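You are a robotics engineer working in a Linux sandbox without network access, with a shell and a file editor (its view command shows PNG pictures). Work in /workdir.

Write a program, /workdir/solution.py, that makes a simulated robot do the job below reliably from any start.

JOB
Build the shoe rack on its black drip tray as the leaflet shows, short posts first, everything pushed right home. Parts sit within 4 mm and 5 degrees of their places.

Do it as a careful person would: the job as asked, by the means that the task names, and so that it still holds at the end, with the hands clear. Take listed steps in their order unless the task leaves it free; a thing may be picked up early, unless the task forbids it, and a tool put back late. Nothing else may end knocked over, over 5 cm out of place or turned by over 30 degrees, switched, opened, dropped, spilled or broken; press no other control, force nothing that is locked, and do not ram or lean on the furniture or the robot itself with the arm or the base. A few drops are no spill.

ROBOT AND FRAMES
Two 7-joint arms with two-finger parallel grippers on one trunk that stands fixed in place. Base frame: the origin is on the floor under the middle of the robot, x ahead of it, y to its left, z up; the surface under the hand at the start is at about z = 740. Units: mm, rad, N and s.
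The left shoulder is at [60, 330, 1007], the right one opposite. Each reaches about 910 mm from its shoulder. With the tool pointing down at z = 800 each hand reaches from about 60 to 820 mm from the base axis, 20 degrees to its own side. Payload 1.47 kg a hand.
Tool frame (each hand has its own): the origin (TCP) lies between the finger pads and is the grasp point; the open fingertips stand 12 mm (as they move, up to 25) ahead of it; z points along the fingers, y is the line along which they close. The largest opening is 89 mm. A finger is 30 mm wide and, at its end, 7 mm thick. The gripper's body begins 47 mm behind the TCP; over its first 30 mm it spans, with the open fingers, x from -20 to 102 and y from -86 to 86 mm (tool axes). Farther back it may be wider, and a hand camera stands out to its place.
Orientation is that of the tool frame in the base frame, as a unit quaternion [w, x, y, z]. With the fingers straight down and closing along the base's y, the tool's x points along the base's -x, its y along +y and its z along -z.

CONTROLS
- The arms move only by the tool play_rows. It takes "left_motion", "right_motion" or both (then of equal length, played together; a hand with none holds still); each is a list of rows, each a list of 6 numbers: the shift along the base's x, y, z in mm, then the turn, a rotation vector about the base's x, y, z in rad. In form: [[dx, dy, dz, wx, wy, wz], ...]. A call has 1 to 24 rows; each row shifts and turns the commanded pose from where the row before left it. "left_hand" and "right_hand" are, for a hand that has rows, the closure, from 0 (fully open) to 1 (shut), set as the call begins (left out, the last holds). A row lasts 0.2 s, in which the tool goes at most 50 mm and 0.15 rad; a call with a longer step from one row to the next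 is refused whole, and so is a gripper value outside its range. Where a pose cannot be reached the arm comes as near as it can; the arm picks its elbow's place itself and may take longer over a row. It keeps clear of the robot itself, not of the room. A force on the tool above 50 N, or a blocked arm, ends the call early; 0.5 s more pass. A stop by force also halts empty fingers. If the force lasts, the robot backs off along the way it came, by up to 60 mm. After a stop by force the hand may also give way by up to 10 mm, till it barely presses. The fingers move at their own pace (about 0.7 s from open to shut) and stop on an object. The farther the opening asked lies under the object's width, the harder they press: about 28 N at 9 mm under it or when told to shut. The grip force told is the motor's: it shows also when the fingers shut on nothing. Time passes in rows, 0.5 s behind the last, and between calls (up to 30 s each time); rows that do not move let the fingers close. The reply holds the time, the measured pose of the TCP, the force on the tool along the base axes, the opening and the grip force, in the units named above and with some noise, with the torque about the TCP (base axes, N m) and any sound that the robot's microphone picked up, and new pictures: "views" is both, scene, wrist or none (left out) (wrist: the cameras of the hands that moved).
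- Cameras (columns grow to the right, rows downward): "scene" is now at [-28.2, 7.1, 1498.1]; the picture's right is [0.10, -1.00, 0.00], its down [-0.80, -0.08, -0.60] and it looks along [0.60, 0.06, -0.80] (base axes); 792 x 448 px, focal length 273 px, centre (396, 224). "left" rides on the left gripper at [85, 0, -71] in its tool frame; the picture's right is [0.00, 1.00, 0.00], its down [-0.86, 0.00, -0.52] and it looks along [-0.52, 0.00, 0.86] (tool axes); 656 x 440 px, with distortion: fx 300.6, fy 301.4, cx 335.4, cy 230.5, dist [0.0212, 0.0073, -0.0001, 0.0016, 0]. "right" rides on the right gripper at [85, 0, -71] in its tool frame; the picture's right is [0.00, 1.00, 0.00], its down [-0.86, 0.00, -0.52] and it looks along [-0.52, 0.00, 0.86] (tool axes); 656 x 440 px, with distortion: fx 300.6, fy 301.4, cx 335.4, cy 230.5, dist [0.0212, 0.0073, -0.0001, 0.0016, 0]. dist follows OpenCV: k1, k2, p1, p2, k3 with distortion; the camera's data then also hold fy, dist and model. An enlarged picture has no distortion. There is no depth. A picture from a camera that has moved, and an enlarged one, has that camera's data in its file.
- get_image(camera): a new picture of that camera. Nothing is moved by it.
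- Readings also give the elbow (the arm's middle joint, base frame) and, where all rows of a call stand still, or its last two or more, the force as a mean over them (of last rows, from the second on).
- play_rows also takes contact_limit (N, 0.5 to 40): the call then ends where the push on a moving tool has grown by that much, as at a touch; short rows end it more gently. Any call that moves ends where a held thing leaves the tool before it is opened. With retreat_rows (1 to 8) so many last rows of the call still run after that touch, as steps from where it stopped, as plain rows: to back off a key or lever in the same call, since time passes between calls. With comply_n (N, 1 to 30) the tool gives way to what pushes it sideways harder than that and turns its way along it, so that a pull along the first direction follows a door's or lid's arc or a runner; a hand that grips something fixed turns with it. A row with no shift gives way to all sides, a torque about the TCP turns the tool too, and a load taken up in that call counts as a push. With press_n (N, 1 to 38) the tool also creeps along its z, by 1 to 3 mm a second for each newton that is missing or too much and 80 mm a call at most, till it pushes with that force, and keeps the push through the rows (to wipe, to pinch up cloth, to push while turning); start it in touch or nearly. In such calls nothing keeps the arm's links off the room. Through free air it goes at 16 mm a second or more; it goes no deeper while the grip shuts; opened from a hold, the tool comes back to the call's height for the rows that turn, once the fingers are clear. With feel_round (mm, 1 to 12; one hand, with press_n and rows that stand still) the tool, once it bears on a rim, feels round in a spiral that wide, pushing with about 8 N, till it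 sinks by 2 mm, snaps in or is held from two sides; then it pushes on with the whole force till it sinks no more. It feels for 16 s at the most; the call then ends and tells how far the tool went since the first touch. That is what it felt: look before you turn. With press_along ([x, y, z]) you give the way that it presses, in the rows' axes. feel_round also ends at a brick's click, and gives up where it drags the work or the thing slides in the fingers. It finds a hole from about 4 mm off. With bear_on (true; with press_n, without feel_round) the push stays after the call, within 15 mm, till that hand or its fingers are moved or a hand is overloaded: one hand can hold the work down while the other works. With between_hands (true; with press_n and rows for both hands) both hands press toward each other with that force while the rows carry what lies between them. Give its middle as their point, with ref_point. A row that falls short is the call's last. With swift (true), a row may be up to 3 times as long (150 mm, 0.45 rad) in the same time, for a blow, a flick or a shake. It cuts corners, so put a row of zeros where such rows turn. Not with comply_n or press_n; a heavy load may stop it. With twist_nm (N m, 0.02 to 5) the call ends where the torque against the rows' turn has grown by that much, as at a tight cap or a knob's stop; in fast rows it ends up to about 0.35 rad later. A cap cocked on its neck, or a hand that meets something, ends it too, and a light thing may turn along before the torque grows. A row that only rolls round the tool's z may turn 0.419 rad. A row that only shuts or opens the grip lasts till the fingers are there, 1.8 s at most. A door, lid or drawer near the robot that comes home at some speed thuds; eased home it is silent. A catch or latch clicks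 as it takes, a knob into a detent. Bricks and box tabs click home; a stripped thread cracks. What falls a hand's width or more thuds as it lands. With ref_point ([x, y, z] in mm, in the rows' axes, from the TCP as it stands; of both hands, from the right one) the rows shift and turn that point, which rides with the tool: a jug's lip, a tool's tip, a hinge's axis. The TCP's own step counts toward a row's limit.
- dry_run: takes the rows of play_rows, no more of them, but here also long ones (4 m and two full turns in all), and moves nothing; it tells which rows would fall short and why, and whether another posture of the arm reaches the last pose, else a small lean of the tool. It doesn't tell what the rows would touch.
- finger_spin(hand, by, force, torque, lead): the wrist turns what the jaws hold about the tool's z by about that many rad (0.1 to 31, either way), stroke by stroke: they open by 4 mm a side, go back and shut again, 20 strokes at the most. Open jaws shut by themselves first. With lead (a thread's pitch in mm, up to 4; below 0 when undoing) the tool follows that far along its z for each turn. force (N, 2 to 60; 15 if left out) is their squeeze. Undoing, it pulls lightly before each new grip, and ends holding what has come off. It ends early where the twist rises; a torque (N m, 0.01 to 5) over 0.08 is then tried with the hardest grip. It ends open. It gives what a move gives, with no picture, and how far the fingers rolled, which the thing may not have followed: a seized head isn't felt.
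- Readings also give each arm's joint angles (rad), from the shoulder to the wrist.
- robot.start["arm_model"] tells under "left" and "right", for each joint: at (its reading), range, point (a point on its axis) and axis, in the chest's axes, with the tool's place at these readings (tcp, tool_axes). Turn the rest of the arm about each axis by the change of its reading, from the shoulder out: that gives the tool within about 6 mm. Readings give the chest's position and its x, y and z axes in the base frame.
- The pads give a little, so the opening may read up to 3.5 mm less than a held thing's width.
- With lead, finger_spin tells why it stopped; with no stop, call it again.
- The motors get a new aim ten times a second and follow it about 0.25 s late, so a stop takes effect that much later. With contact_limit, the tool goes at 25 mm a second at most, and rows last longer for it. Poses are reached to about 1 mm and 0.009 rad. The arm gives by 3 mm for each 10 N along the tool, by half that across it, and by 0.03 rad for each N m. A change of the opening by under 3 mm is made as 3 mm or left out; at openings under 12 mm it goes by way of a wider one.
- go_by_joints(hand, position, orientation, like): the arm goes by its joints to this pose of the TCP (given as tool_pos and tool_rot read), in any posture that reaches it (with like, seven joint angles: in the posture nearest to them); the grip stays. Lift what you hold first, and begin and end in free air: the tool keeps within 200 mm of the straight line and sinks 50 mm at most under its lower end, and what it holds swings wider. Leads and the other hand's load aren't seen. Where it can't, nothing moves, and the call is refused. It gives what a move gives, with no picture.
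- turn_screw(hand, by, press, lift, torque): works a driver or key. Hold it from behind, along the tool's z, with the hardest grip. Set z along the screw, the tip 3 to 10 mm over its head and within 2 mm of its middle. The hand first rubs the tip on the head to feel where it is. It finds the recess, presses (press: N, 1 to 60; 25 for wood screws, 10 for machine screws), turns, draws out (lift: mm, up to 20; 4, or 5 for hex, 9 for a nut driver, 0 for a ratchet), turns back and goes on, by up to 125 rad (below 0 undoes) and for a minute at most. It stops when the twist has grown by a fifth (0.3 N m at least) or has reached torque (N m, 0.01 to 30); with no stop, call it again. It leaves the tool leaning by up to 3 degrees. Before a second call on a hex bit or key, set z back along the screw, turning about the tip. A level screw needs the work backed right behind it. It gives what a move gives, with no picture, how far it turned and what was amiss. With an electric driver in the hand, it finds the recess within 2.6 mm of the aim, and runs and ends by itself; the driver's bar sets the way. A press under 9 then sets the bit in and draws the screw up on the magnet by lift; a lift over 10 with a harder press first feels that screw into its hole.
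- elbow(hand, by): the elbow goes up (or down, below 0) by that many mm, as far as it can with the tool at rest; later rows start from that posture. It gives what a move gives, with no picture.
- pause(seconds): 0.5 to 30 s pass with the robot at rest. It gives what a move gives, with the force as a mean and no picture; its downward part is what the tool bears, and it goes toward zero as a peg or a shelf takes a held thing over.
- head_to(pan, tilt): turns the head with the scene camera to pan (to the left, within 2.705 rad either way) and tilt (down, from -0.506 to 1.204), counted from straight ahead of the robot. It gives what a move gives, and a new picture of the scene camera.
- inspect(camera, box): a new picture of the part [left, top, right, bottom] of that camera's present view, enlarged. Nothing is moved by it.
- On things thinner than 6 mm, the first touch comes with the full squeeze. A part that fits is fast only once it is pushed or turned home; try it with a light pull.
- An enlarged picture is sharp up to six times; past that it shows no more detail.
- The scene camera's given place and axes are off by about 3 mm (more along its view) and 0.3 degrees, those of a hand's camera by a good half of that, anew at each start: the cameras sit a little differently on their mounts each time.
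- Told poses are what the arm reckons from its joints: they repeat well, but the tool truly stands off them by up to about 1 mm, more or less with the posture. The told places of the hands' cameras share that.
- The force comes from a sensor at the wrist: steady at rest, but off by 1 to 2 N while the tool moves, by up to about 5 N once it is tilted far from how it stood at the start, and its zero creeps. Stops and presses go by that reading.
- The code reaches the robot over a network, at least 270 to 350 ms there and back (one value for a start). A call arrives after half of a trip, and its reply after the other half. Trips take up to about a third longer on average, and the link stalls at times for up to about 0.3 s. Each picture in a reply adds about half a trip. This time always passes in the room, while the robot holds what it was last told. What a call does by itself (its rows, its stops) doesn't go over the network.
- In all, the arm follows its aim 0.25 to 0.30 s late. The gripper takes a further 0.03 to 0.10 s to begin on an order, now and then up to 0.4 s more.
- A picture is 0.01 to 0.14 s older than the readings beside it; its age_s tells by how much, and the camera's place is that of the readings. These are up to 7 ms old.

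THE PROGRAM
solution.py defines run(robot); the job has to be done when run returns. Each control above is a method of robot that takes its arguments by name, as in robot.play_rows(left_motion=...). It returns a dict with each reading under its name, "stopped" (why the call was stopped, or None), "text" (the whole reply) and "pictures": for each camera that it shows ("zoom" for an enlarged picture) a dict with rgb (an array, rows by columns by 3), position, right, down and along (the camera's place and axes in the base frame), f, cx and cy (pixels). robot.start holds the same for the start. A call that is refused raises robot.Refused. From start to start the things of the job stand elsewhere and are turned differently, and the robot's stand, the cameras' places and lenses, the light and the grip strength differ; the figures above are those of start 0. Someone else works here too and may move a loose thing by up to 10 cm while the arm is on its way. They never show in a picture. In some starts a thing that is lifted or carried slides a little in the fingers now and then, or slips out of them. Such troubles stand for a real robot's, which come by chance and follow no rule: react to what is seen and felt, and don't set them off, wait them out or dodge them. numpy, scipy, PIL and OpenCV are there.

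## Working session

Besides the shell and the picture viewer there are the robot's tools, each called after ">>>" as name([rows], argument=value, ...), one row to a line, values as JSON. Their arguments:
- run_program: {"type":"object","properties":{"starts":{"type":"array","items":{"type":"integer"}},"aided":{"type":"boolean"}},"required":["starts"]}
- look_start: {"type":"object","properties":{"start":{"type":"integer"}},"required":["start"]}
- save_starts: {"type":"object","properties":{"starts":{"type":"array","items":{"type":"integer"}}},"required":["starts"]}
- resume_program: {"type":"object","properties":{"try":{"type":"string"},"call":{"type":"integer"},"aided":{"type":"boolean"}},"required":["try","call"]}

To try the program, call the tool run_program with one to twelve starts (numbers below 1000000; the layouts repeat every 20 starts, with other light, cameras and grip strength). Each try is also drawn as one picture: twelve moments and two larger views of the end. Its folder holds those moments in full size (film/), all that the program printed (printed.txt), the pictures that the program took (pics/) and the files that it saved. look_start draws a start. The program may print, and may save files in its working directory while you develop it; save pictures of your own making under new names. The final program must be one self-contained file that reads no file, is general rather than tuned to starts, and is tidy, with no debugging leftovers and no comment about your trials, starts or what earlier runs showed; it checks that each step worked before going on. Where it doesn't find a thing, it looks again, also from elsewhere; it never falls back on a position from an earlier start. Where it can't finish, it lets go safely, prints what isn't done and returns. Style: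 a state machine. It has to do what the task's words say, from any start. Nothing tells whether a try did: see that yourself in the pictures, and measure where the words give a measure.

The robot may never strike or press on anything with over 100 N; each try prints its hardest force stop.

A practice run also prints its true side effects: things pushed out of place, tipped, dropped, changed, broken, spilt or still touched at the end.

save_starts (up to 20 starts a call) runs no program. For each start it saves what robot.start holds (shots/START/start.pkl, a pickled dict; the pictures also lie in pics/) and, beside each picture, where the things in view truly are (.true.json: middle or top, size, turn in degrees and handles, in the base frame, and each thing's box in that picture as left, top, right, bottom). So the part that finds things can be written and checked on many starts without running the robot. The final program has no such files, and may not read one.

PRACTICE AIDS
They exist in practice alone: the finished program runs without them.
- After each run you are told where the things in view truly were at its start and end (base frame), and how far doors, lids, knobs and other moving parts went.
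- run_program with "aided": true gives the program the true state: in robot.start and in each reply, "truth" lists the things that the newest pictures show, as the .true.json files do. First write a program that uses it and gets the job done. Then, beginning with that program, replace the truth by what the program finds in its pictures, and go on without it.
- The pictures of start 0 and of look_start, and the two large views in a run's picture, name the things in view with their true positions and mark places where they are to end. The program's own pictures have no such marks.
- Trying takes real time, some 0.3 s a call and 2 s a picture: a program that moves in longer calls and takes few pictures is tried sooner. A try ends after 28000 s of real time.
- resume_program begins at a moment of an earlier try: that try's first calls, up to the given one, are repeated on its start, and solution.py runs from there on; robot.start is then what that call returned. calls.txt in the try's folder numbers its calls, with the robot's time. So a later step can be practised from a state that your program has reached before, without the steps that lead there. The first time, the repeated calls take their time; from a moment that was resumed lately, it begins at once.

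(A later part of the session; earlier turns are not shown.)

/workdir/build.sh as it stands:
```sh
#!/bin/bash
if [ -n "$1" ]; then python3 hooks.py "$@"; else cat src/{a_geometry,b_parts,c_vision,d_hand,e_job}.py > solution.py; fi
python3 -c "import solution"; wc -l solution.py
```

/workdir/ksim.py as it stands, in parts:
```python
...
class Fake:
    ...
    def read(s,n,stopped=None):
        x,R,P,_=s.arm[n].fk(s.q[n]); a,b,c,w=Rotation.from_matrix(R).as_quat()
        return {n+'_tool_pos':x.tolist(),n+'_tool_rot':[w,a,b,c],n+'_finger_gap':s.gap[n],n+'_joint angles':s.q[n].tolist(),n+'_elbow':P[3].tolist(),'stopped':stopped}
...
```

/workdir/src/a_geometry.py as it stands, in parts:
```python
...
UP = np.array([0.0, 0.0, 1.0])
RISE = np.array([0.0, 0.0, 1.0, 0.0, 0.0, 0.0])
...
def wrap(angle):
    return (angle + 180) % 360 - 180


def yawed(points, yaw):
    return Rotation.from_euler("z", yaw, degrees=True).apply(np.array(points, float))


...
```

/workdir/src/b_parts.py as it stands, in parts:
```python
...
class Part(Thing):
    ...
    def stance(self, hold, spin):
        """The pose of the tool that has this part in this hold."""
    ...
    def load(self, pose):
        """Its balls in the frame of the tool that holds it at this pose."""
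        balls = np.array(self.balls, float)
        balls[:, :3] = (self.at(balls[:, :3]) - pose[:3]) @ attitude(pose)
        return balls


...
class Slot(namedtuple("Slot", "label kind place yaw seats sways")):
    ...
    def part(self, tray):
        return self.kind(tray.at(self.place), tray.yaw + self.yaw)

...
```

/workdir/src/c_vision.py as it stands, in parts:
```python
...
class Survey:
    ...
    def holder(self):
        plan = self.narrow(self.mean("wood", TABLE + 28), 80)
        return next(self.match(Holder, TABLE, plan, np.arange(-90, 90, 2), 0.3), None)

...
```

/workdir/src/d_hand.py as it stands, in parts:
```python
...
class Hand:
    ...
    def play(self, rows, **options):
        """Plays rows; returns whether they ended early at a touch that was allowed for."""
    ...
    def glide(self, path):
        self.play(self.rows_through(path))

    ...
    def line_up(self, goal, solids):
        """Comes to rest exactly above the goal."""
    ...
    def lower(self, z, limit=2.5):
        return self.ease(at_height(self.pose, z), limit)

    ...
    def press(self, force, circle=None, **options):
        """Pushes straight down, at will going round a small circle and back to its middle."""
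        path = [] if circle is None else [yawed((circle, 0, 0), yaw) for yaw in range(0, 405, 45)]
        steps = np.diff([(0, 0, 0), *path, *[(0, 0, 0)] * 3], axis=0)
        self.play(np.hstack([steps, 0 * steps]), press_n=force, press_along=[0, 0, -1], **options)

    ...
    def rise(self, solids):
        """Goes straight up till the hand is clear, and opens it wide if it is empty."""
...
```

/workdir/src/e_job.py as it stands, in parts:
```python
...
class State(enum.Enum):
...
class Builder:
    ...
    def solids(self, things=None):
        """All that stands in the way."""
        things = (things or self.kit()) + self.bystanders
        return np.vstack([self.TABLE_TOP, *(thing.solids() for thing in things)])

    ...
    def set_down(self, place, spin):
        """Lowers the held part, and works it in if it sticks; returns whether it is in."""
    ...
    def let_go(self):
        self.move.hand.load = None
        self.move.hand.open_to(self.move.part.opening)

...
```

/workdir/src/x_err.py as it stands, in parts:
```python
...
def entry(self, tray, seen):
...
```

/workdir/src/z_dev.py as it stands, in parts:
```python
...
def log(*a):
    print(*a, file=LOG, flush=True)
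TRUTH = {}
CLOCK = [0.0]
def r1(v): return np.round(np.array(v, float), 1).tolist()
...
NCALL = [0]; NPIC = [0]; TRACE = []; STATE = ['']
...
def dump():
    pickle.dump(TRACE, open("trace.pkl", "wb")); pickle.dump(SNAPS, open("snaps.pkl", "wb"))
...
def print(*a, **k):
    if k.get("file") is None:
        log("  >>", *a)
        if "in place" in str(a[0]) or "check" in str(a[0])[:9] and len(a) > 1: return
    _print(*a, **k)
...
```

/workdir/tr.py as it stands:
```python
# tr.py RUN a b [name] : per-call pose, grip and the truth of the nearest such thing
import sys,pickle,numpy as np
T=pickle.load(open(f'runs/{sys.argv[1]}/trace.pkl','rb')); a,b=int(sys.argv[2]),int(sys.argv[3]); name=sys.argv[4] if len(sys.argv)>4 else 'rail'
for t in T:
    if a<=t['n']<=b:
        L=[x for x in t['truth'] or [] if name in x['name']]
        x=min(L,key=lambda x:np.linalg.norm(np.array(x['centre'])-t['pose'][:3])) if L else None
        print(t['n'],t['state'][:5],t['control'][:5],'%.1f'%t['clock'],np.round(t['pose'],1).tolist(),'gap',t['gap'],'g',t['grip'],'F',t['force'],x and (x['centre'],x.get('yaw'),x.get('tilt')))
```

```bash
cd /workdir && python3 tr.py 030_start615 92 111 post | cut -c1-190; python3 tr.py 030_start607 94 107 post | cut -c1-190; python3 - <<'EOF'
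import pickle
T=pickle.load(open('runs/030_start615/trace.pkl','rb'))
t=[t for t in T if t['n']==109][0]
print([x for x in t['truth'] if 'post' in x['name'] or 'tray' in x['name']][:3])
EOF
```

```text
92 aim play_ 175.7 [643.5, -79.7, 856.0, 30.1, 22.0, -0.3] gap 15.8 g 24.9 F [-0.4, 0.2, 0.5] ([645.0, -79.0, 829.0], -121.0, 0)
93 aim inspe 175.7 [643.5, -79.7, 856.0, 30.1, 22.0, -0.3] gap 15.8 g None F None ([645.0, -79.0, 828.0], -121.0, 0)
94 seat play_ 177.5 [679.5, -55.0, 848.0, 30.2, 22.0, 0.3] gap 15.8 g 25.0 F [-0.1, 0.1, 0.3] ([681.0, -54.0, 821.0], -121.0, 0)
95 seat play_ 179.6 [679.5, -55.6, 828.0, 30.1, 22.1, 0.0] gap 15.8 g 24.6 F [-0.2, -1.2, 1.3] ([681.0, -55.0, 801.0], -121.0, 0)
96 seat play_ 182.9 [679.9, -55.1, 827.9, 30.1, 22.3, -0.0] gap 15.8 g 24.4 F [-0.9, -3.4, 8.4] ([681.0, -54.0, 801.0], -121.0, 0)
97 seat play_ 186.1 [680.9, -55.6, 826.3, 30.0, 22.3, -0.2] gap 15.8 g 24.9 F [1.3, -2.7, 7.1] ([682.0, -55.0, 799.0], -120.0, 1)
98 seat play_ 187.2 [680.8, -55.8, 826.4, 29.9, 22.2, 0.0] gap 15.8 g 24.6 F [2.3, -1.6, 1.4] ([682.0, -55.0, 799.0], -121.0, 1)
99 seat play_ 188.4 [679.2, -53.4, 830.5, 30.1, 22.1, 0.4] gap 15.8 g 24.5 F [0.0, 0.5, 0.1] ([680.0, -53.0, 803.0], -120.0, 1)
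100 seat play_ 189.8 [680.1, -54.7, 827.1, 30.1, 22.0, 0.3] gap 15.8 g 24.6 F [-0.3, -0.4, 0.4] ([681.0, -54.0, 800.0], -120.0, 1)
101 seat play_ 193.0 [681.1, -54.7, 826.5, 29.9, 22.1, -0.0] gap 15.8 g 24.8 F [-1.0, -3.3, 7.1] ([682.0, -54.0, 799.0], -120.0, 2)
102 seat play_ 194.1 [680.8, -54.7, 826.5, 29.9, 22.0, -0.1] gap 15.8 g 24.7 F [1.2, -1.9, 0.9] ([682.0, -54.0, 799.0], -120.0, 2)
103 seat play_ 195.1 [675.1, -53.4, 831.2, 30.0, 22.0, 0.2] gap 15.8 g 25.2 F [-0.4, -0.2, 0.3] ([676.0, -53.0, 804.0], -120.0, 2)
104 seat play_ 196.7 [676.2, -53.2, 826.2, 30.0, 21.9, 0.2] gap 15.5 g 25.1 F [-0.1, 0.1, 0.7] ([677.0, -53.0, 802.0], -118.0, 5)
105 seat play_ 200.0 [675.6, -54.1, 821.9, 29.9, 22.0, -0.0] gap 15.5 g 24.4 F [0.5, -1.2, 6.4] ([677.0, -54.0, 800.0], -117.0, 8)
106 seat play_ 201.0 [675.6, -53.7, 824.8, 30.0, 21.9, 0.2] gap 15.5 g 24.9 F [-0.2, 0.0, 0.9] ([676.0, -53.0, 802.0], -117.0, 9)
107 seat play_ 202.1 [679.6, -52.0, 826.3, 30.1, 21.9, 0.3] gap 15.5 g 24.4 F [0.0, 0.3, 0.1] ([680.0, -52.0, 804.0], -117.0, 9)
108 seat play_ 203.4 [680.1, -52.6, 823.6, 30.0, 21.9, 0.2] gap 15.5 g 25.2 F [-0.2, 0.0, 0.5] ([681.0, -52.0, 801.0], -117.0, 9)
109 seat play_ 206.7 [682.0, -53.3, 816.7, 29.9, 22.3, -0.1] gap 15.5 g 25.1 F [0.6, -1.8, 6.8] ([683.0, -53.0, 795.0], -117.0, 9)
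110 seat play_ 208.1 [682.1, -53.4, 816.4, 29.9, 22.3, -0.1] gap 15.5 g 25.4 F [-1.8, -4.0, 13.5] ([683.0, -53.0, 794.0], -117.0, 9)
111 seat play_ 209.8 [682.0, -53.4, 816.2, 30.0, 22.3, -0.2] gap 27.7 g 0.0 F [-0.3, 0.2, 0.7] ([683.0, -53.0, 794.0], -117.0, 9)
94 seat play_ 183.6 [735.6, -0.9, 849.9, 39.0, 32.0, -0.1] gap 15.9 g 27.9 F [0.1, 0.1, -0.5] ([739.0, 1.0, 821.0], -120.0, 0)
95 seat play_ 185.7 [735.8, -1.7, 829.9, 39.0, 31.9, -0.1] gap 15.9 g 28.0 F [0.0, -0.4, -0.1] ([739.0, 0.0, 801.0], -120.0, 0)
96 seat play_ 189.0 [736.3, -1.9, 829.7, 38.9, 32.1, -0.1] gap 15.9 g 28.2 F [-2.7, -2.5, 7.7] ([739.0, 0.0, 801.0], -120.0, 0)
97 seat play_ 192.4 [737.1, -2.5, 828.3, 38.9, 32.2, -0.2] gap 15.9 g 28.1 F [-1.4, -2.8, 7.6] ([740.0, 0.0, 799.0], -120.0, 3)
98 seat play_ 193.5 [736.2, -2.4, 827.6, 38.8, 32.3, -0.4] gap 15.9 g 28.0 F [2.5, -0.6, 1.2] ([740.0, 0.0, 799.0], -120.0, 3)
99 seat play_ 194.8 [736.9, 0.3, 832.1, 39.3, 31.9, 0.4] gap 15.9 g 27.8 F [0.2, 0.0, -0.4] ([739.0, 3.0, 803.0], -119.0, 4)
100 seat play_ 196.2 [737.4, -0.4, 829.2, 39.2, 31.9, 0.3] gap 15.9 g 27.9 F [0.1, -0.7, -0.4] ([740.0, 2.0, 801.0], -119.0, 4)
101 seat play_ 199.6 [738.5, -1.3, 822.0, 39.2, 31.9, 0.2] gap 15.9 g 27.8 F [0.0, -3.5, 4.3] ([741.0, 1.0, 793.0], -119.0, 7)
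102 seat play_ 200.6 [737.3, -0.4, 825.2, 39.1, 31.8, -0.1] gap 15.9 g 28.1 F [0.7, -1.4, -1.2] ([740.0, 1.0, 797.0], -119.0, 7)
103 seat play_ 201.7 [733.4, -0.6, 829.1, 39.2, 32.1, 0.1] gap 15.9 g 28.0 F [1.8, 0.5, 0.6] ([736.0, 1.0, 801.0], -119.0, 6)
104 seat play_ 203.1 [733.9, -0.9, 827.8, 39.2, 31.9, 0.1] gap 15.9 g 28.2 F [0.6, -0.4, -0.2] ([736.0, 1.0, 800.0], -119.0, 7)
105 seat play_ 206.4 [734.4, -1.1, 820.7, 39.2, 32.4, -0.1] gap 15.9 g 27.8 F [0.5, -1.8, 7.2] ([737.0, 1.0, 792.0], -119.0, 6)
106 seat play_ 207.9 [734.3, -1.2, 820.4, 39.2, 32.5, -0.1] gap 15.9 g 27.8 F [-1.8, -3.6, 12.8] ([737.0, 1.0, 792.0], -119.0, 6)
107 seat play_ 210.2 [733.9, -1.0, 820.2, 39.2, 32.7, -0.0] gap 27.6 g 0.0 F [0.2, -0.2, -0.5] ([737.0, 1.0, 792.0], -119.0, 5)
[{'name': 'rack drip tray', 'centre': [580.0, 104.0, 754.0], 'size': [365.0, 240.0, 28.0], 'yaw': -89.0, 'tilt': 0, 'foot_top_z': [740.0, 768.0]}, {'name': 'short post', 'centre': [394.0, 178.0, 775.0], 'size': [16.0, 16.0, 70.0], 'yaw': -91.0, 'tilt': 0, 'foot_top_z': [740.0, 810.0]}, {'name': 'short post', 'centre': [393.0, 134.0, 775.0], 'size': [16.0, 16.0, 70.0], 'yaw': -91.0, 'tilt': 0, 'foot_top_z': [740.0, 810.0]}]
```

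```bash
cd /workdir && cp old/src_029/* src/ 2>/dev/null; grep -l comply old/*.py old/*/*.py 2>/dev/null | head; cat resume.py | head -30; cat hooks.py | head -40
```

```text
# usage: resume.py RUN CALL STATE  -> appends the snapshot to solution.py (build with z_dev first)
import sys,pickle
S=pickle.load(open(f'runs/{sys.argv[1]}/snaps.pkl','rb'))
k=(int(sys.argv[2]),sys.argv[3])
open('solution.py','a').write(f"\nRESUME = {(k[0],k[1],S[k])!r}\n")
# dev only: the sources with the attributes that the logging and the offline tests read
def source(names):
    s=''.join(open(f'src/{n}.py').read() for n in names)
    for a,b in (("        if votes.max() < 0.5:\n","        self.score = votes.max()\n        if votes.max() < 0.5:\n"),
                ("            best[beside(self.GRID","            thing.score = best.max()\n            best[beside(self.GRID"),
                ("        if np.abs(fit.fun).max()","        self.fit = fit\n        if np.abs(fit.fun).max()"),
                ("    def run(self):\n        state = State.SURVEY\n","    def run(self, state=State.SURVEY):\n")):
        s=s.replace(a,b)
    return s
ALL=('a_geometry','b_parts','c_vision','d_hand','e_job')
if __name__=='__main__':
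    import sys; open('solution.py','w').write(source(ALL+tuple(sys.argv[1:])))
```

```bash
cd /workdir && cat > src/x_ins.py <<'EOF'

# experiment: ways to work a short post in, with deliberate aim errors
TRIALS = 20
K = [0]; ORIG = [None]
def truth_of(name, at):
    c = [t for t in TRUTH.get("_last", []) if name in t["name"]]
    return min(c, key=lambda t: np.linalg.norm(np.array(t["centre"]) - at)) if c else dict(centre=[0, 0, 0], tilt=-1)
def still(hand, force, n, **o):
    hand.play([[0] * 6] * n, press_n=force, press_along=[0, 0, -1], **o)
def slow_lower(hand, pose):
    hand.glide([pose + 27 * RISE])
    hand.play([[0, 0, -1, 0, 0, 0]] * 12, contact_limit=2)
def s_old(hand, pose):
    hand.lower(pose[2] - 1); yield
    for o in ({"circle": 0}, {"circle": 1.5}, {"circle": 3}, {"feel_round": 4}):
        hand.press(8, **o); yield
def s_comply(hand, pose):
    hand.lower(pose[2] - 1); yield
    for _ in range(2):
        still(hand, 8, 10, comply_n=1); yield
    for c in (1.5, 1.5, 3):
        hand.press(8, c, comply_n=1); yield
def s_feel(hand, pose):
    hand.lower(pose[2] - 1); yield
    for _ in range(2):
        hand.press(8, feel_round=4); yield
    hand.press(8, 1.5); yield
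def s_light(hand, pose):
    slow_lower(hand, pose); yield
    for c in (1.5, 3, 4):
        hand.press(3, c); yield
    for c in (1.5, 3):
        hand.press(8, c); yield
STRATS = [s_old, s_comply, s_feel, s_light]
def seat(self):
    move, hand = self.move, self.move.hand
    if ORIG[0] is None: ORIG[0] = copy.deepcopy(move.part), move.take
    k = K[0]; K[0] += 1
    strat = STRATS[k % len(STRATS)]
    e = yawed((2.7, 0, 0), (137.5 * (k // len(STRATS)) + 7 * round(self.holder.middle[0])) % 360)
    pose = move.entry.stance(move.hold, move.put) + (*e, 0, 0, 0)
    hand.line_up(pose, self.solids())
    t0, tray0, steps = CLOCK[0], truth_of("tray", pose[:3])["centre"], []
    for _ in strat(hand, pose):
        t = truth_of("post", hand.pose[:3] - 27 * UP)
        steps.append(f"{hand.pose[2] - pose[2]:.1f}/{t['tilt']}")
        if hand.pose[2] < pose[2] + 4: break
    ok = hand.pose[2] < pose[2] + 4
    log("TRIAL", strat.__name__, hand.name[0], move.hold.tilt, "e", r1(yawed(e, -pose[3])[:2]), "ok" if ok else "FAIL", *steps, f"{CLOCK[0] - t0:.0f}s", "tray", r1(np.subtract(truth_of("tray", pose[:3])["centre"], tray0)[:2]), "went", r1(yawed((hand.pose - pose)[:3], -pose[3])[:2]), f"#{NCALL[0]}")
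    if ok:
        hand.press(10)
        self.let_go()
        move.part, move.take = copy.deepcopy(move.goal), move.put
        d = (hand.pose - pose)[:2] + e[:2]
        move.part.middle[:2] += d / 2
    else:
        hand.rise(self.solids())
        hand.glide([hand.pose + 10 * RISE])
        move.part, move.take = copy.deepcopy(ORIG[0][0]), ORIG[0][1]
        self.set_down(move.part, move.take)
        self.let_go()
    self.loose.append(move.part)
    hand.rise(self.solids())
    if K[0] >= TRIALS: return State.FINISH
    return State.FETCH
Builder.seat = seat
_plan = Builder.plan
def plan(self):
    n = int(round(self.holder.middle[0])) // 2 % 3 + 1
    self.todo[0], self.todo[n] = self.todo[n], self.todo[0]
    return _plan(self)
Builder.plan = plan
Builder.fresh_start = lambda self: State.DONE
_fetch = Builder.fetch
def fetch(self):
    ch, self.clear_hands = self.clear_hands, (lambda: None) if K[0] else self.clear_hands
    try: return _fetch(self)
    finally: del self.clear_hands
Builder.fetch = fetch
def finish(self): return State.DONE
Builder.finish = finish
EOF
./build.sh z_dev x_ins
```

```text
1719 solution.py
```

>>> run_program(starts=[1001,602,1014,1004], aided=true)

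```text
start 1001: the program ran to its end; ended at 158 s after 85 calls; force stops 0; side effects: none; picture: runs/031_start1001/film.png
truly, at the start (base frame, mm): rack drip tray middle [535.0, 3.0, 754.0], turned -96.0 degrees; short post middle [317.0, 125.0, 775.0], turned -86.0 degrees; short post middle [320.0, 80.0, 775.0], turned -86.0 degrees; short post middle [323.0, 36.0, 775.0], turned -86.0 degrees; short post middle [326.0, -8.0, 775.0], turned -86.0 degrees; side rail middle [489.0, 248.0, 762.0], turned -85.0 degrees; side rail middle [482.0, 309.0, 762.0], turned -90.0 degrees; shelf tube middle [458.0, -265.0, 760.0], turned 1.0 degrees; shelf tube middle [459.0, -308.0, 760.0], turned 1.0 degrees; shelf tube middle [459.0, -351.0, 760.0], turned 1.0 degrees; long post middle [305.0, 302.0, 815.0], turned -86.0 degrees; long post middle [308.0, 258.0, 815.0], turned -86.0 degrees; long post middle [311.0, 214.0, 815.0], turned -86.0 degrees; long post middle [314.0, 169.0, 815.0], turned -86.0 degrees; side rail middle [457.0, 392.0, 762.0], turned -92.0 degrees; side rail middle [519.0, 459.0, 762.0], turned 87.0 degrees
truly, at the end (base frame, mm): rack drip tray middle [535.0, 3.0, 754.0], turned -96.0 degrees; short post middle [317.0, 125.0, 775.0], turned -86.0 degrees; short post middle [320.0, 80.0, 775.0], turned -86.0 degrees; short post middle [323.0, 36.0, 775.0], turned -86.0 degrees; short post middle [326.0, -8.0, 775.0], turned -86.0 degrees; side rail middle [489.0, 248.0, 762.0], turned -85.0 degrees; side rail middle [482.0, 309.0, 762.0], turned -90.0 degrees; shelf tube middle [458.0, -265.0, 760.0], turned 1.0 degrees; shelf tube middle [459.0, -308.0, 760.0], turned 1.0 degrees; shelf tube middle [459.0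, -351.0, 760.0], turned 1.0 degrees; long post middle [305.0, 302.0, 815.0], turned -86.0 degrees; long post middle [308.0, 258.0, 815.0], turned -86.0 degrees; long post middle [311.0, 214.0, 815.0], turned -86.0 degrees; long post middle [314.0, 169.0, 815.0], turned -86.0 degrees; side rail middle [457.0, 392.0, 762.0], turned -92.0 degrees; side rail middle [519.0, 459.0, 762.0], turned 87.0 degrees
Traceback (most recent call last):
  File "solution.py", line 1627, in run
    Builder(robot).run()
    ~~~~~~~~~~~~~~~~~~^^
  File "solution.py", line 1025, in run
    state = getattr(self, state.value)()
  File "solution.py", line 1715, in fetch
    try: return _fetch(self)
                ~~~~~~^^^^^^
  File "solution.py", line 1563, in g
    snapshot(self, name)
    ~~~~~~~~^^^^^^^^^^^^
  File "solution.py", line 1554, in snapshot
    SNAPS[NCALL[0], name] = base64.b64encode(zlib.compress(pickle.dumps(freeze(B, {})))).decode()
                                                           ~~~~~~~~~~~~^^^^^^^^^^^^^^^
_pickle.PicklingError: Can't pickle <class '<run_path>.Builder'>: import of module '<run_path>' failed

clock 156.9 calls 85

start 602: the program ran to its end; ended at 158 s after 79 calls; force stops 0; side effects: none; picture: runs/031_start602/film.png
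truly, at the start (base frame, mm): rack drip tray middle [486.0, 169.0, 754.0], turned -95.0 degrees; short post middle [294.0, 212.0, 775.0], turned -94.0 degrees; short post middle [291.0, 167.0, 775.0], turned -94.0 degrees; short post middle [288.0, 123.0, 775.0], turned -94.0 degrees; short post middle [284.0, 79.0, 775.0], turned -94.0 degrees; side rail middle [482.0, 395.0, 762.0], turned -90.0 degrees; side rail middle [645.0, 456.0, 762.0], turned -88.0 degrees; shelf tube middle [481.0, -112.0, 760.0], turned -24.0 degrees; shelf tube middle [463.0, -151.0, 760.0], turned -24.0 degrees; shelf tube middle [446.0, -190.0, 760.0], turned -24.0 degrees; long post middle [307.0, 389.0, 815.0], turned -94.0 degrees; long post middle [303.0, 345.0, 815.0], turned -94.0 degrees; long post middle [300.0, 301.0, 815.0], turned -94.0 degrees; long post middle [297.0, 256.0, 815.0], turned -94.0 degrees; side rail middle [438.0, 515.0, 762.0], turned 90.0 degrees; side rail middle [506.0, 642.0, 762.0], turned -62.0 degrees
truly, at the end (base frame, mm): rack drip tray middle [486.0, 169.0, 754.0], turned -95.0 degrees; short post middle [294.0, 212.0, 775.0], turned -94.0 degrees; short post middle [291.0, 167.0, 775.0], turned -94.0 degrees; short post middle [288.0, 123.0, 775.0], turned -94.0 degrees; short post middle [284.0, 79.0, 775.0], turned -94.0 degrees; side rail middle [482.0, 395.0, 762.0], turned -90.0 degrees; side rail middle [645.0, 456.0, 762.0], turned -88.0 degrees; shelf tube middle [481.0, -112.0, 760.0], turned -24.0 degrees; shelf tube middle [463.0, -151.0, 760.0], turned -24.0 degrees; shelf tube middle [446.0, -190.0, 760.0], turned -24.0 degrees; long post middle [307.0, 389.0, 815.0], turned -94.0 degrees; long post middle [303.0, 345.0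, 815.0], turned -94.0 degrees; long post middle [300.0, 301.0, 815.0], turned -94.0 degrees; long post middle [297.0, 256.0, 815.0], turned -94.0 degrees; side rail middle [438.0, 515.0, 762.0], turned 90.0 degrees; side rail middle [506.0, 642.0, 762.0], turned -62.0 degrees
Traceback (most recent call last):
  File "solution.py", line 1627, in run
    Builder(robot).run()
    ~~~~~~~~~~~~~~~~~~^^
  File "solution.py", line 1025, in run
    state = getattr(self, state.value)()
  File "solution.py", line 1715, in fetch
    try: return _fetch(self)
                ~~~~~~^^^^^^
  File "solution.py", line 1563, in g
    snapshot(self, name)
    ~~~~~~~~^^^^^^^^^^^^
  File "solution.py", line 1554, in snapshot
    SNAPS[NCALL[0], name] = base64.b64encode(zlib.compress(pickle.dumps(freeze(B, {})))).decode()
                                                           ~~~~~~~~~~~~^^^^^^^^^^^^^^^
_pickle.PicklingError: Can't pickle <class '<run_path>.Builder'>: import of module '<run_path>' failed

clock 157.5 calls 79

start 1014: the program ran to its end; ended at 159 s after 81 calls; force stops 0; side effects: none; picture: runs/031_start1014/film.png
truly, at the start (base frame, mm): rack drip tray middle [551.0, 53.0, 754.0], turned -92.0 degrees; short post middle [346.0, 23.0, 775.0], turned -96.0 degrees; short post middle [342.0, -22.0, 775.0], turned -96.0 degrees; short post middle [337.0, -66.0, 775.0], turned -96.0 degrees; short post middle [333.0, -110.0, 775.0], turned -96.0 degrees; side rail middle [575.0, 291.0, 762.0], turned -95.0 degrees; side rail middle [518.0, 362.0, 762.0], turned -92.0 degrees; shelf tube middle [503.0, -201.0, 760.0], turned 10.0 degrees; shelf tube middle [510.0, -244.0, 760.0], turned 10.0 degrees; shelf tube middle [518.0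, -286.0, 760.0], turned 10.0 degrees; long post middle [364.0, 200.0, 815.0], turned -96.0 degrees; long post middle [359.0, 155.0, 815.0], turned -96.0 degrees; long post middle [355.0, 111.0, 815.0], turned -96.0 degrees; long post middle [350.0, 67.0, 815.0], turned -96.0 degrees; side rail middle [493.0, 432.0, 762.0], turned -94.0 degrees; side rail middle [594.0, 553.0, 762.0], turned -116.0 degrees
truly, at the end (base frame, mm): rack drip tray middle [551.0, 53.0, 754.0], turned -92.0 degrees; short post middle [346.0, 23.0, 775.0], turned -96.0 degrees; short post middle [342.0, -22.0, 775.0], turned -96.0 degrees; short post middle [337.0, -66.0, 775.0], turned -96.0 degrees; short post middle [333.0, -110.0, 775.0], turned -96.0 degrees; side rail middle [575.0, 291.0, 762.0], turned -95.0 degrees; side rail middle [518.0, 362.0, 762.0], turned -92.0 degrees; shelf tube middle [503.0, -201.0, 760.0], turned 10.0 degrees; shelf tube middle [510.0, -244.0, 760.0], turned 10.0 degrees; shelf tube middle [518.0, -286.0, 760.0], turned 10.0 degrees; long post middle [364.0, 200.0, 815.0], turned -96.0 degrees; long post middle [359.0, 155.0, 815.0], turned -96.0 degrees; long post middle [355.0, 111.0, 815.0], turned -96.0 degrees; long post middle [350.0, 67.0, 815.0], turned -96.0 degrees; side rail middle [493.0, 432.0, 762.0], turned -94.0 degrees; side rail middle [594.0, 553.0, 762.0], turned -116.0 degrees
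Traceback (most recent call last):
  File "solution.py", line 1627, in run
    Builder(robot).run()
    ~~~~~~~~~~~~~~~~~~^^
  File "solution.py", line 1025, in run
    state = getattr(self, state.value)()
  File "solution.py", line 1715, in fetch
    try: return _fetch(self)
                ~~~~~~^^^^^^
  File "solution.py", line 1563, in g
    snapshot(self, name)
    ~~~~~~~~^^^^^^^^^^^^
  File "solution.py", line 1554, in snapshot
    SNAPS[NCALL[0], name] = base64.b64encode(zlib.compress(pickle.dumps(freeze(B, {})))).decode()
                                                           ~~~~~~~~~~~~^^^^^^^^^^^^^^^
_pickle.PicklingError: Can't pickle <class '<run_path>.Builder'>: import of module '<run_path>' failed

clock 157.7 calls 81

start 1004: the program ran to its end; ended at 148 s after 78 calls; force stops 0; side effects: none; picture: runs/031_start1004/film.png
truly, at the start (base frame, mm): rack drip tray middle [617.0, 63.0, 754.0], turned -89.0 degrees; short post middle [441.0, 172.0, 775.0], turned -88.0 degrees; short post middle [442.0, 127.0, 775.0], turned -88.0 degrees; short post middle [443.0, 83.0, 775.0], turned -88.0 degrees; short post middle [445.0, 38.0, 775.0], turned -88.0 degrees; side rail middle [609.0, 303.0, 762.0], turned -88.0 degrees; side rail middle [652.0, 369.0, 762.0], turned -88.0 degrees; shelf tube middle [554.0, -215.0, 760.0], turned 7.0 degrees; shelf tube middle [559.0, -258.0, 760.0], turned 7.0 degrees; shelf tube middle [563.0, -300.0, 760.0], turned 7.0 degrees; long post middle [436.0, 350.0, 815.0], turned -88.0 degrees; long post middle [438.0, 305.0, 815.0], turned -88.0 degrees; long post middle [439.0, 261.0, 815.0], turned -88.0 degrees; long post middle [440.0, 216.0, 815.0], turned -88.0 degrees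; side rail middle [551.0, 462.0, 762.0], turned -101.0 degrees; side rail middle [682.0, 586.0, 762.0], turned -74.0 degrees
truly, at the end (base frame, mm): rack drip tray middle [617.0, 63.0, 754.0], turned -89.0 degrees; short post middle [441.0, 172.0, 775.0], turned -88.0 degrees; short post middle [442.0, 127.0, 775.0], turned -88.0 degrees; short post middle [443.0, 83.0, 775.0], turned -88.0 degrees; short post middle [445.0, 38.0, 775.0], turned -88.0 degrees; side rail middle [609.0, 303.0, 762.0], turned -88.0 degrees; side rail middle [652.0, 369.0, 762.0], turned -88.0 degrees; shelf tube middle [554.0, -215.0, 760.0], turned 7.0 degrees; shelf tube middle [559.0, -258.0, 760.0], turned 7.0 degrees; shelf tube middle [563.0, -300.0, 760.0], turned 7.0 degrees; long post middle [436.0, 350.0, 815.0], turned -88.0 degrees; long post middle [438.0, 305.0, 815.0], turned -88.0 degrees; long post middle [439.0, 261.0, 815.0], turned -88.0 degrees; long post middle [440.0, 216.0, 815.0], turned -88.0 degrees; side rail middle [551.0, 462.0, 762.0], turned -101.0 degrees; side rail middle [682.0, 586.0, 762.0], turned -74.0 degrees
Traceback (most recent call last):
  File "solution.py", line 1627, in run
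    Builder(robot).run()
    ~~~~~~~~~~~~~~~~~~^^
  File "solution.py", line 1025, in run
    state = getattr(self, state.value)()
  File "solution.py", line 1715, in fetch
    try: return _fetch(self)
                ~~~~~~^^^^^^
  File "solution.py", line 1563, in g
    snapshot(self, name)
    ~~~~~~~~^^^^^^^^^^^^
  File "solution.py", line 1554, in snapshot
    SNAPS[NCALL[0], name] = base64.b64encode(zlib.compress(pickle.dumps(freeze(B, {})))).decode()
                                                           ~~~~~~~~~~~~^^^^^^^^^^^^^^^
_pickle.PicklingError: Can't pickle <class '<run_path>.Builder'>: import of module '<run_path>' failed

clock 147.6 calls 78
```

```bash
cd /workdir && python3 - <<'EOF'
s=open('src/x_ins.py').read()
a=s.index('_fetch = Builder.fetch'); b=s.index('def finish(self)')
s=s[:a]+'''_clear = Builder.clear_hands
Builder.clear_hands = lambda self: None if K[0] else _clear(self)
def snapshot(B, name): dump()
'''+s[b:]
open('src/x_ins.py','w').write(s)
EOF
./build.sh z_dev x_ins
```

```text
1716 solution.py
```

>>> run_program(starts=[1001,602,1014], aided=true)

```text
start 1001: the program ran to its end; ended at 911 s after 482 calls; force stops 0; side effects: none; picture: runs/032_start1001/film.png
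truly, at the start (base frame, mm): rack drip tray middle [535.0, 3.0, 754.0], turned -96.0 degrees; short post middle [317.0, 125.0, 775.0], turned -86.0 degrees; short post middle [320.0, 80.0, 775.0], turned -86.0 degrees; short post middle [323.0, 36.0, 775.0], turned -86.0 degrees; short post middle [326.0, -8.0, 775.0], turned -86.0 degrees; side rail middle [489.0, 248.0, 762.0], turned -85.0 degrees; side rail middle [482.0, 309.0, 762.0], turned -90.0 degrees; shelf tube middle [458.0, -265.0, 760.0], turned 1.0 degrees; shelf tube middle [459.0, -308.0, 760.0], turned 1.0 degrees; shelf tube middle [459.0, -351.0, 760.0], turned 1.0 degrees; long post middle [305.0, 302.0, 815.0], turned -86.0 degrees; long post middle [308.0, 258.0, 815.0], turned -86.0 degrees; long post middle [311.0, 214.0, 815.0], turned -86.0 degrees; long post middle [314.0, 169.0, 815.0], turned -86.0 degrees; side rail middle [457.0, 392.0, 762.0], turned -92.0 degrees; side rail middle [519.0, 459.0, 762.0], turned 87.0 degrees
truly, at the end (base frame, mm): rack drip tray middle [500.0, -20.0, 754.0], turned -100.0 degrees; short post middle [317.0, 125.0, 775.0], turned -86.0 degrees; short post middle [320.0, 80.0, 775.0], turned -86.0 degrees; short post middle [323.0, 36.0, 775.0], turned -86.0 degrees; short post middle [377.0, -161.0, 779.0], turned -108.0 degrees; side rail middle [489.0, 248.0, 762.0], turned -85.0 degrees; side rail middle [482.0, 309.0, 762.0], turned -90.0 degrees; shelf tube middle [458.0, -265.0, 760.0], turned 1.0 degrees; shelf tube middle [459.0, -308.0, 760.0], turned 1.0 degrees; shelf tube middle [459.0, -351.0, 760.0], turned 1.0 degrees; long post middle [305.0, 302.0, 815.0], turned -86.0 degrees; long post middle [308.0, 258.0, 815.0], turned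 -86.0 degrees; long post middle [311.0, 214.0, 815.0], turned -86.0 degrees; long post middle [314.0, 169.0, 815.0], turned -86.0 degrees; side rail middle [457.0, 392.0, 762.0], turned -92.0 degrees; side rail middle [519.0, 459.0, 762.0], turned 87.0 degrees
clock 910.8 calls 482

start 602: the program ran to its end; ended at 951 s after 501 calls; force stops 0; side effects: none; picture: runs/032_start602/film.png
truly, at the start (base frame, mm): rack drip tray middle [486.0, 169.0, 754.0], turned -95.0 degrees; short post middle [294.0, 212.0, 775.0], turned -94.0 degrees; short post middle [291.0, 167.0, 775.0], turned -94.0 degrees; short post middle [288.0, 123.0, 775.0], turned -94.0 degrees; short post middle [284.0, 79.0, 775.0], turned -94.0 degrees; side rail middle [482.0, 395.0, 762.0], turned -90.0 degrees; side rail middle [645.0, 456.0, 762.0], turned -88.0 degrees; shelf tube middle [481.0, -112.0, 760.0], turned -24.0 degrees; shelf tube middle [463.0, -151.0, 760.0], turned -24.0 degrees; shelf tube middle [446.0, -190.0, 760.0], turned -24.0 degrees; long post middle [307.0, 389.0, 815.0], turned -94.0 degrees; long post middle [303.0, 345.0, 815.0], turned -94.0 degrees; long post middle [300.0, 301.0, 815.0], turned -94.0 degrees; long post middle [297.0, 256.0, 815.0], turned -94.0 degrees; side rail middle [438.0, 515.0, 762.0], turned 90.0 degrees; side rail middle [506.0, 642.0, 762.0], turned -62.0 degrees
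truly, at the end (base frame, mm): rack drip tray middle [498.0, 203.0, 754.0], turned -92.0 degrees; short post middle [294.0, 212.0, 775.0], turned -94.0 degrees; short post middle [291.0, 168.0, 775.0], turned -94.0 degrees; short post middle [288.0, 123.0, 775.0], turned -94.0 degrees; short post middle [600.0, 360.0, 779.0], turned -38.0 degrees; side rail middle [540.0, 409.0, 762.0], turned -91.0 degrees; side rail middle [645.0, 456.0, 762.0], turned -88.0 degrees; shelf tube middle [481.0, -112.0, 760.0], turned -24.0 degrees; shelf tube middle [463.0, -151.0, 760.0], turned -24.0 degrees; shelf tube middle [446.0, -190.0, 760.0], turned -24.0 degrees; long post middle [307.0, 390.0, 815.0], turned -94.0 degrees; long post middle [303.0, 345.0, 815.0], turned -94.0 degrees; long post middle [300.0, 301.0, 815.0], turned -94.0 degrees; long post middle [297.0, 256.0, 815.0], turned -94.0 degrees; side rail middle [438.0, 515.0, 762.0], turned 90.0 degrees; side rail middle [506.0, 642.0, 762.0], turned -62.0 degrees
clock 951.0 calls 501

start 1014: the program ran to its end; ended at 882 s after 486 calls; force stops 0; side effects: none; picture: runs/032_start1014/film.png
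truly, at the start (base frame, mm): rack drip tray middle [551.0, 53.0, 754.0], turned -92.0 degrees; short post middle [346.0, 23.0, 775.0], turned -96.0 degrees; short post middle [342.0, -22.0, 775.0], turned -96.0 degrees; short post middle [337.0, -66.0, 775.0], turned -96.0 degrees; short post middle [333.0, -110.0, 775.0], turned -96.0 degrees; side rail middle [575.0, 291.0, 762.0], turned -95.0 degrees; side rail middle [518.0, 362.0, 762.0], turned -92.0 degrees; shelf tube middle [503.0, -201.0, 760.0], turned 10.0 degrees; shelf tube middle [510.0, -244.0, 760.0], turned 10.0 degrees; shelf tube middle [518.0, -286.0, 760.0], turned 10.0 degrees; long post middle [364.0, 200.0, 815.0], turned -96.0 degrees; long post middle [359.0, 155.0, 815.0], turned -96.0 degrees; long post middle [355.0, 111.0, 815.0], turned -96.0 degrees; long post middle [350.0, 67.0, 815.0], turned -96.0 degrees; side rail middle [493.0, 432.0, 762.0], turned -94.0 degrees; side rail middle [594.0, 553.0, 762.0], turned -116.0 degrees
truly, at the end (base frame, mm): rack drip tray middle [536.0, 46.0, 754.0], turned -94.0 degrees; short post middle [346.0, 23.0, 775.0], turned -96.0 degrees; short post middle [342.0, -22.0, 775.0], turned -96.0 degrees; short post middle [426.0, -107.0, 779.0], turned -126.0 degrees; short post middle [333.0, -110.0, 775.0], turned -96.0 degrees; side rail middle [575.0, 291.0, 762.0], turned -95.0 degrees; side rail middle [518.0, 362.0, 762.0], turned -92.0 degrees; shelf tube middle [503.0, -201.0, 760.0], turned 10.0 degrees; shelf tube middle [510.0, -244.0, 760.0], turned 10.0 degrees; shelf tube middle [518.0, -286.0, 760.0], turned 10.0 degrees; long post middle [364.0, 200.0, 815.0], turned -96.0 degrees; long post middle [359.0, 155.0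, 815.0], turned -96.0 degrees; long post middle [355.0, 111.0, 815.0], turned -96.0 degrees; long post middle [350.0, 67.0, 815.0], turned -96.0 degrees; side rail middle [493.0, 432.0, 762.0], turned -94.0 degrees; side rail middle [594.0, 553.0, 762.0], turned -116.0 degrees
clock 882.2 calls 486
```

```bash
cd /workdir; grep -h -E "TRIAL|TROUBLE" runs/032*/log.txt | sort -s -k2,2 | cut -c7-170
```

```text
s_comply r 22 e [2.0, 1.8] ok 22.0/1 12.5/1 -0.7/1 8s tray [0.0, 0.0] went [-1.5, -1.5] #122
s_comply r 22 e [-2.7, 0.1] ok 21.1/0 -0.7/0 5s tray [0.0, -1.0] went [1.8, 0.1] #204
s_comply r 22 e [1.9, -1.9] ok 22.2/1 11.8/2 -0.3/1 8s tray [0.0, 0.0] went [-1.9, 1.3] #282
s_comply r 22 e [-0.2, 2.7] ok 20.8/2 8.5/1 -0.5/1 8s tray [-1.0, 0.0] went [-0.9, -2.8] #359
s_comply r 22 e [-1.7, -2.1] ok 20.8/0 -0.0/0 5s tray [0.0, 0.0] went [0.5, 1.0] #438
s_comply r 22 e [0.9, -2.6] ok 22.1/1 15.0/0 -0.6/1 8s tray [0.0, 0.0] went [-0.8, 1.9] #117
s_comply r 22 e [1.1, 2.5] ok 22.2/0 19.6/0 1.2/0 8s tray [-1.0, 0.0] went [-1.8, -2.2] #198
s_comply r 22 e [-2.5, -1.1] ok 22.1/0 3.6/1 5s tray [-1.0, -1.0] went [1.0, -0.0] #274
s_comply r 22 e [2.6, -0.9] ok 21.9/1 8.7/2 -0.1/2 8s tray [0.0, 0.0] went [-1.4, 1.1] #356
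s_comply r 22 e [-1.3, 2.4] ok 21.1/0 -0.0/0 5s tray [-1.0, 0.0] went [0.9, -0.9] #439
s_comply l 12 e [2.7, -0.4] ok 24.9/0 22.3/0 15.8/0 1.5/0 11s tray [-1.0, 0.0] went [-3.7, -1.3] #122
s_comply l 12 e [-1.7, 2.1] ok 22.4/1 20.4/0 6.8/0 0.0/0 11s tray [0.0, 0.0] went [1.5, -3.1] #205
s_comply l 12 e [-0.2, -2.7] ok 18.9/0 -0.4/0 5s tray [0.0, 0.0] went [0.2, 0.7] #285
s_comply l 12 e [2.0, 1.9] ok 23.6/0 17.3/1 1.5/1 8s tray [0.0, 0.0] went [-2.3, -2.3] #367
s_comply l 12 e [-2.7, -0.0] ok 20.4/0 9.9/0 -0.9/0 9s tray [0.0, 0.0] went [1.4, -1.2] #452
s_feel r 22 e [2.0, 1.8] ok 22.4/1 0.2/0 7s tray [-1.0, 0.0] went [-2.0, -1.4] #140
s_feel r 22 e [-2.7, 0.1] ok 21.1/2 -1.0/1 16s tray [-9.0, -6.0] went [-8.8, 5.1] #222
s_feel r 22 e [1.9, -1.9] ok 22.2/2 -0.5/1 12s tray [-4.0, -4.0] went [-8.2, 0.0] #300
s_feel r 22 e [-0.2, 2.7] ok 22.3/1 0.1/1 8s tray [-1.0, 0.0] went [-0.8, -1.3] #378
s_feel r 22 e [-1.7, -2.1] ok 20.4/0 -1.2/1 20s tray [-7.0, -8.0] went [-8.1, 1.8] #456
s_feel r 22 e [0.9, -2.6] ok 22.1/0 0.4/1 7s tray [0.0, -1.0] went [-0.6, 0.7] #135
s_feel r 22 e [1.1, 2.5] ok 22.1/0 0.2/1 9s tray [-1.0, 0.0] went [-2.1, 0.9] #216
s_feel r 22 e [-2.5, -1.1] ok 21.2/0 -1.1/1 23s tray [-7.0, -3.0] went [-5.5, 7.3] #293
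s_feel r 22 e [2.6, -0.9] ok 20.5/1 -1.0/1 8s tray [-1.0, -1.0] went [-3.8, 0.5] #374
s_feel r 22 e [-1.3, 2.4] ok 21.3/1 -0.2/1 8s tray [0.0, 0.0] went [0.0, -2.7] #458
s_feel l 12 e [2.7, -0.4] ok 23.6/0 0.0/1 8s tray [0.0, 0.0] went [-2.7, -0.8] #140
s_feel l 12 e [-1.7, 2.1] ok 22.0/0 0.5/2 9s tray [0.0, 0.0] went [1.4, -5.1] #224
s_feel l 12 e [-0.2, -2.7] ok 7.0/0 -1.0/1 17s tray [-1.0, 5.0] went [-8.6, 3.5] #303
s_feel l 12 e [2.0, 1.9] ok 23.6/0 0.7/1 8s tray [0.0, 1.0] went [-1.5, -2.1] #387
s_feel l 12 e [-2.7, -0.0] ok 20.5/0 -0.7/0 7s tray [0.0, 0.0] went [2.0, -0.4] #471
s_light r 22 e [2.0, 1.8] FAIL 22.9/0 21.5/1 17.5/3 13.0/5 11.0/5 8.5/4 19s tray [-1.0, 1.0] went [-0.5, 0.5] #163
s_light r 22 e [-2.7, 0.1] ok 22.0/0 17.2/1 9.9/1 1.7/0 13s tray [-2.0, -3.0] went [-0.3, -0.9] #243
s_light r 22 e [1.9, -1.9] ok 21.9/0 20.0/1 10.9/2 3.1/2 13s tray [1.0, 0.0] went [0.4, -1.0] #322
s_light r 22 e [-0.2, 2.7] ok 22.7/0 20.6/1 18.1/1 10.6/3 4.2/3 0.1/2 20s tray [-2.0, 1.0] went [-1.2, 1.0] #401
s_light r 22 e [-1.7, -2.1] ok 22.6/0 20.9/0 17.0/1 10.1/1 0.4/1 16s tray [-2.0, -2.0] went [0.0, 0.5] #478
s_light r 22 e [0.9, -2.6] ok 22.1/0 20.5/0 19.8/1 19.8/2 3.5/2 17s tray [0.0, 0.0] went [0.2, 1.0] #157
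s_light r 22 e [1.1, 2.5] ok 21.7/0 19.6/0 17.9/1 14.2/2 0.2/2 17s tray [-1.0, 1.0] went [-0.4, -1.0] #238
s_light r 22 e [-2.5, -1.1] ok 22.3/0 20.8/1 14.7/0 9.9/0 0.5/0 17s tray [-2.0, -2.0] went [-0.4, 1.2] #315
s_light r 22 e [2.6, -0.9] FAIL 22.4/0 20.9/2 18.6/3 15.5/4 8.5/4 5.2/3 20s tray [0.0, 1.0] went [-1.1, 1.3] #398
s_light r 22 e [-1.3, 2.4] ok 21.5/1 20.0/0 19.6/0 19.9/1 5.4/1 -0.4/1 20s tray [-1.0, 1.0] went [1.1, 0.2] #482
s_light l 12 e [2.7, -0.4] ok 22.5/0 20.7/1 18.7/3 13.6/5 8.7/4 2.5/3 20s tray [2.0, 0.0] went [0.6, 1.1] #163
s_light l 12 e [-1.7, 2.1] ok 23.2/0 21.4/0 20.2/0 19.4/0 0.3/0 17s tray [2.0, 2.0] went [0.8, -0.1] #248
s_light l 12 e [-0.2, -2.7] ok 19.5/0 15.0/0 8.2/1 4.4/1 -0.5/0 18s tray [-1.0, -2.0] went [0.7, 0.2] #325
s_light l 12 e [2.0, 1.9] ok 22.5/0 21.0/1 19.2/1 19.1/1 0.5/1 17s tray [2.0, 2.0] went [-0.1, -0.1] #410
s_light l 12 e [-2.7, -0.0] ok 22.6/0 21.2/0 20.4/0 20.2/0 5.6/0 -0.3/1 20s tray [0.0, 3.0] went [0.3, 0.5] #497
s_old r 22 e [2.0, 1.8] ok 22.2/0 21.4/1 9.3/2 -0.0/2 12s tray [-1.0, 1.0] went [-0.3, 0.0] #103
s_old r 22 e [-2.7, 0.1] ok 22.9/0 5.7/2 0.8/2 9s tray [-1.0, -1.0] went [1.4, -0.6] #186
s_old r 22 e [1.9, -1.9] ok 20.9/1 19.8/2 4.0/3 8s tray [1.0, -1.0] went [0.1, -0.8] #263
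s_old r 22 e [-0.2, 2.7] ok 20.5/1 -0.3/1 5s tray [-1.0, 0.0] went [0.5, -1.2] #340
s_old r 22 e [-1.7, -2.1] ok 21.2/0 3.3/0 5s tray [0.0, -1.0] went [0.4, 0.4] #419
s_old r 22 e [0.9, -2.6] ok 20.2/0 14.8/0 0.1/1 9s tray [0.0, -1.0] went [-0.4, 0.9] #98
s_old r 22 e [1.1, 2.5] ok 23.1/0 22.0/0 20.3/1 10.9/3 -0.2/1 18s tray [0.0, 0.0] went [-2.0, -1.6] #178
s_old r 22 e [-2.5, -1.1] ok 21.3/1 -0.1/0 6s tray [0.0, -1.0] went [0.7, -0.4] #256
s_old r 22 e [2.6, -0.9] ok 21.8/0 20.8/1 9.0/1 -0.4/2 12s tray [1.0, 1.0] went [0.7, 0.1] #336
s_old r 22 e [-1.3, 2.4] ok 20.4/0 3.3/0 6s tray [-1.0, -1.0] went [-0.5, -0.6] #420
s_old l 12 e [2.7, -0.4] FAIL 24.8/1 24.7/1 23.4/4 14.8/6 6.4/2 22s tray [-2.0, -3.0] went [-1.3, -4.3] #98
s_old l 12 e [-1.7, 2.1] ok 22.2/0 21.1/0 19.9/0 5.6/1 -0.7/1 26s tray [-5.0, -3.0] went [-2.8, -9.1] #185
s_old l 12 e [-0.2, -2.7] ok 21.0/0 3.5/1 5s tray [-1.0, 0.0] went [-0.1, 0.6] #267
s_old l 12 e [2.0, 1.9] ok 22.3/1 21.9/1 20.9/1 8.4/1 -1.2/1 28s tray [4.0, 8.0] went [-6.3, 6.1] #347
s_old l 12 e [-2.7, -0.0] ok 22.3/0 19.6/0 8.1/1 -0.2/0 13s tray [1.0, 3.0] went [-0.1, 1.4] #432
```

```bash
cd /workdir && python3 - <<'EOF'
s=open('src/x_ins.py').read()
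a=s.index('def s_comply'); 
s=s[:a]+'''def s_comply(hand, pose):
    hand.lower(pose[2] - 1); yield
    for o in ({"comply_n": 1},) * 3 + ({"feel_round": 4}, {"comply_n": 1}, {"comply_n": 1}):
        still(hand, 8, 10 if "comply_n" in o else 3, **o); yield
# slot index: error sizes, strategies
PLAN = {1: [(3.8, s_comply)] * 4, 4: [(2.7, s_comply), (2.7, s_old)] * 2, 5: [(3.5, s_comply), (3.5, s_old)] * 2, 10: [(3.5, s_comply)] * 3,
        13: [(3.5, s_comply), (3.5, s_old)] * 2, 14: [(3.5, s_comply)] * 2}
_seat = Builder.seat
REP = [False]; N = Counter()
def seat(self):
    move, hand, n = self.move, self.move.hand, len(self.built)
    if move.slot is None or N[n] >= len(PLAN.get(n, ())):
        REP[0] = False; ORIG[0] = None
        return _seat(self)
    REP[0] = True
    if ORIG[0] is None: ORIG[0] = copy.deepcopy(move.part), move.take
    k = N[n]; N[n] += 1
    size, strat = PLAN[n][k]
    e = yawed((size, 0, 0), (137.5 * (k // len({s for _, s in PLAN[n]})) + 50 * n + 7 * round(self.holder.middle[0])) % 360)
    pose = move.entry.stance(move.hold, move.put) + (*e, 0, 0, 0)
    hand.line_up(pose, self.solids())
    name = move.part.name.split()[-1]
    t0, tray0, steps = CLOCK[0], truth_of("tray", pose[:3])["centre"], []
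    for _ in strat(hand, pose):
        t = truth_of(name, move.goal.middle + (hand.pose[2] - pose[2]) * UP)
        steps.append(f"{hand.pose[2] - pose[2]:.1f}/{t['tilt']}")
        if hand.pose[2] < pose[2] + 4: break
    ok = hand.pose[2] < pose[2] + 4
    log("TRIAL", n, strat.__name__, hand.name[0], move.hold.tilt, round(move.hold.offset), "e", r1(yawed(e, -pose[3])[:2]), "ok" if ok else "FAIL", *steps, "tray", np.subtract(truth_of("tray", pose[:3])["centre"], tray0)[:2].astype(int), "went", r1(yawed((hand.pose - pose)[:3], -pose[3])[:2]), np.round(wrap(hand.pose - pose)[3:]).astype(int), f"#{NCALL[0]}")
    if ok:
        hand.press(10)
        self.let_go()
        move.part, move.take = copy.deepcopy(move.goal), move.put
        move.part.middle[:2] += ((hand.pose - pose)[:2] + e[:2]) / 2
    else:
        hand.rise(self.solids())
        hand.glide([hand.pose + 10 * RISE])
        move.part, move.take = copy.deepcopy(ORIG[0][0]), ORIG[0][1]
        self.set_down(move.part, move.take)
        self.let_go()
    self.loose.append(move.part)
    hand.rise(self.solids())
    return State.FETCH
Builder.seat = seat
_plan = Builder.plan
def plan(self):
    return State.DONE if len(self.built) > max(PLAN) else _plan(self)
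Builder.plan = plan
Builder.fresh_start = lambda self: State.DONE
_clear = Builder.clear_hands
Builder.clear_hands = lambda self: None if REP[0] else _clear(self)
def snapshot(B, name): dump()
'''
open('src/x_ins.py','w').write(s)
EOF
./build.sh z_dev x_ins
```

```text
1706 solution.py
```

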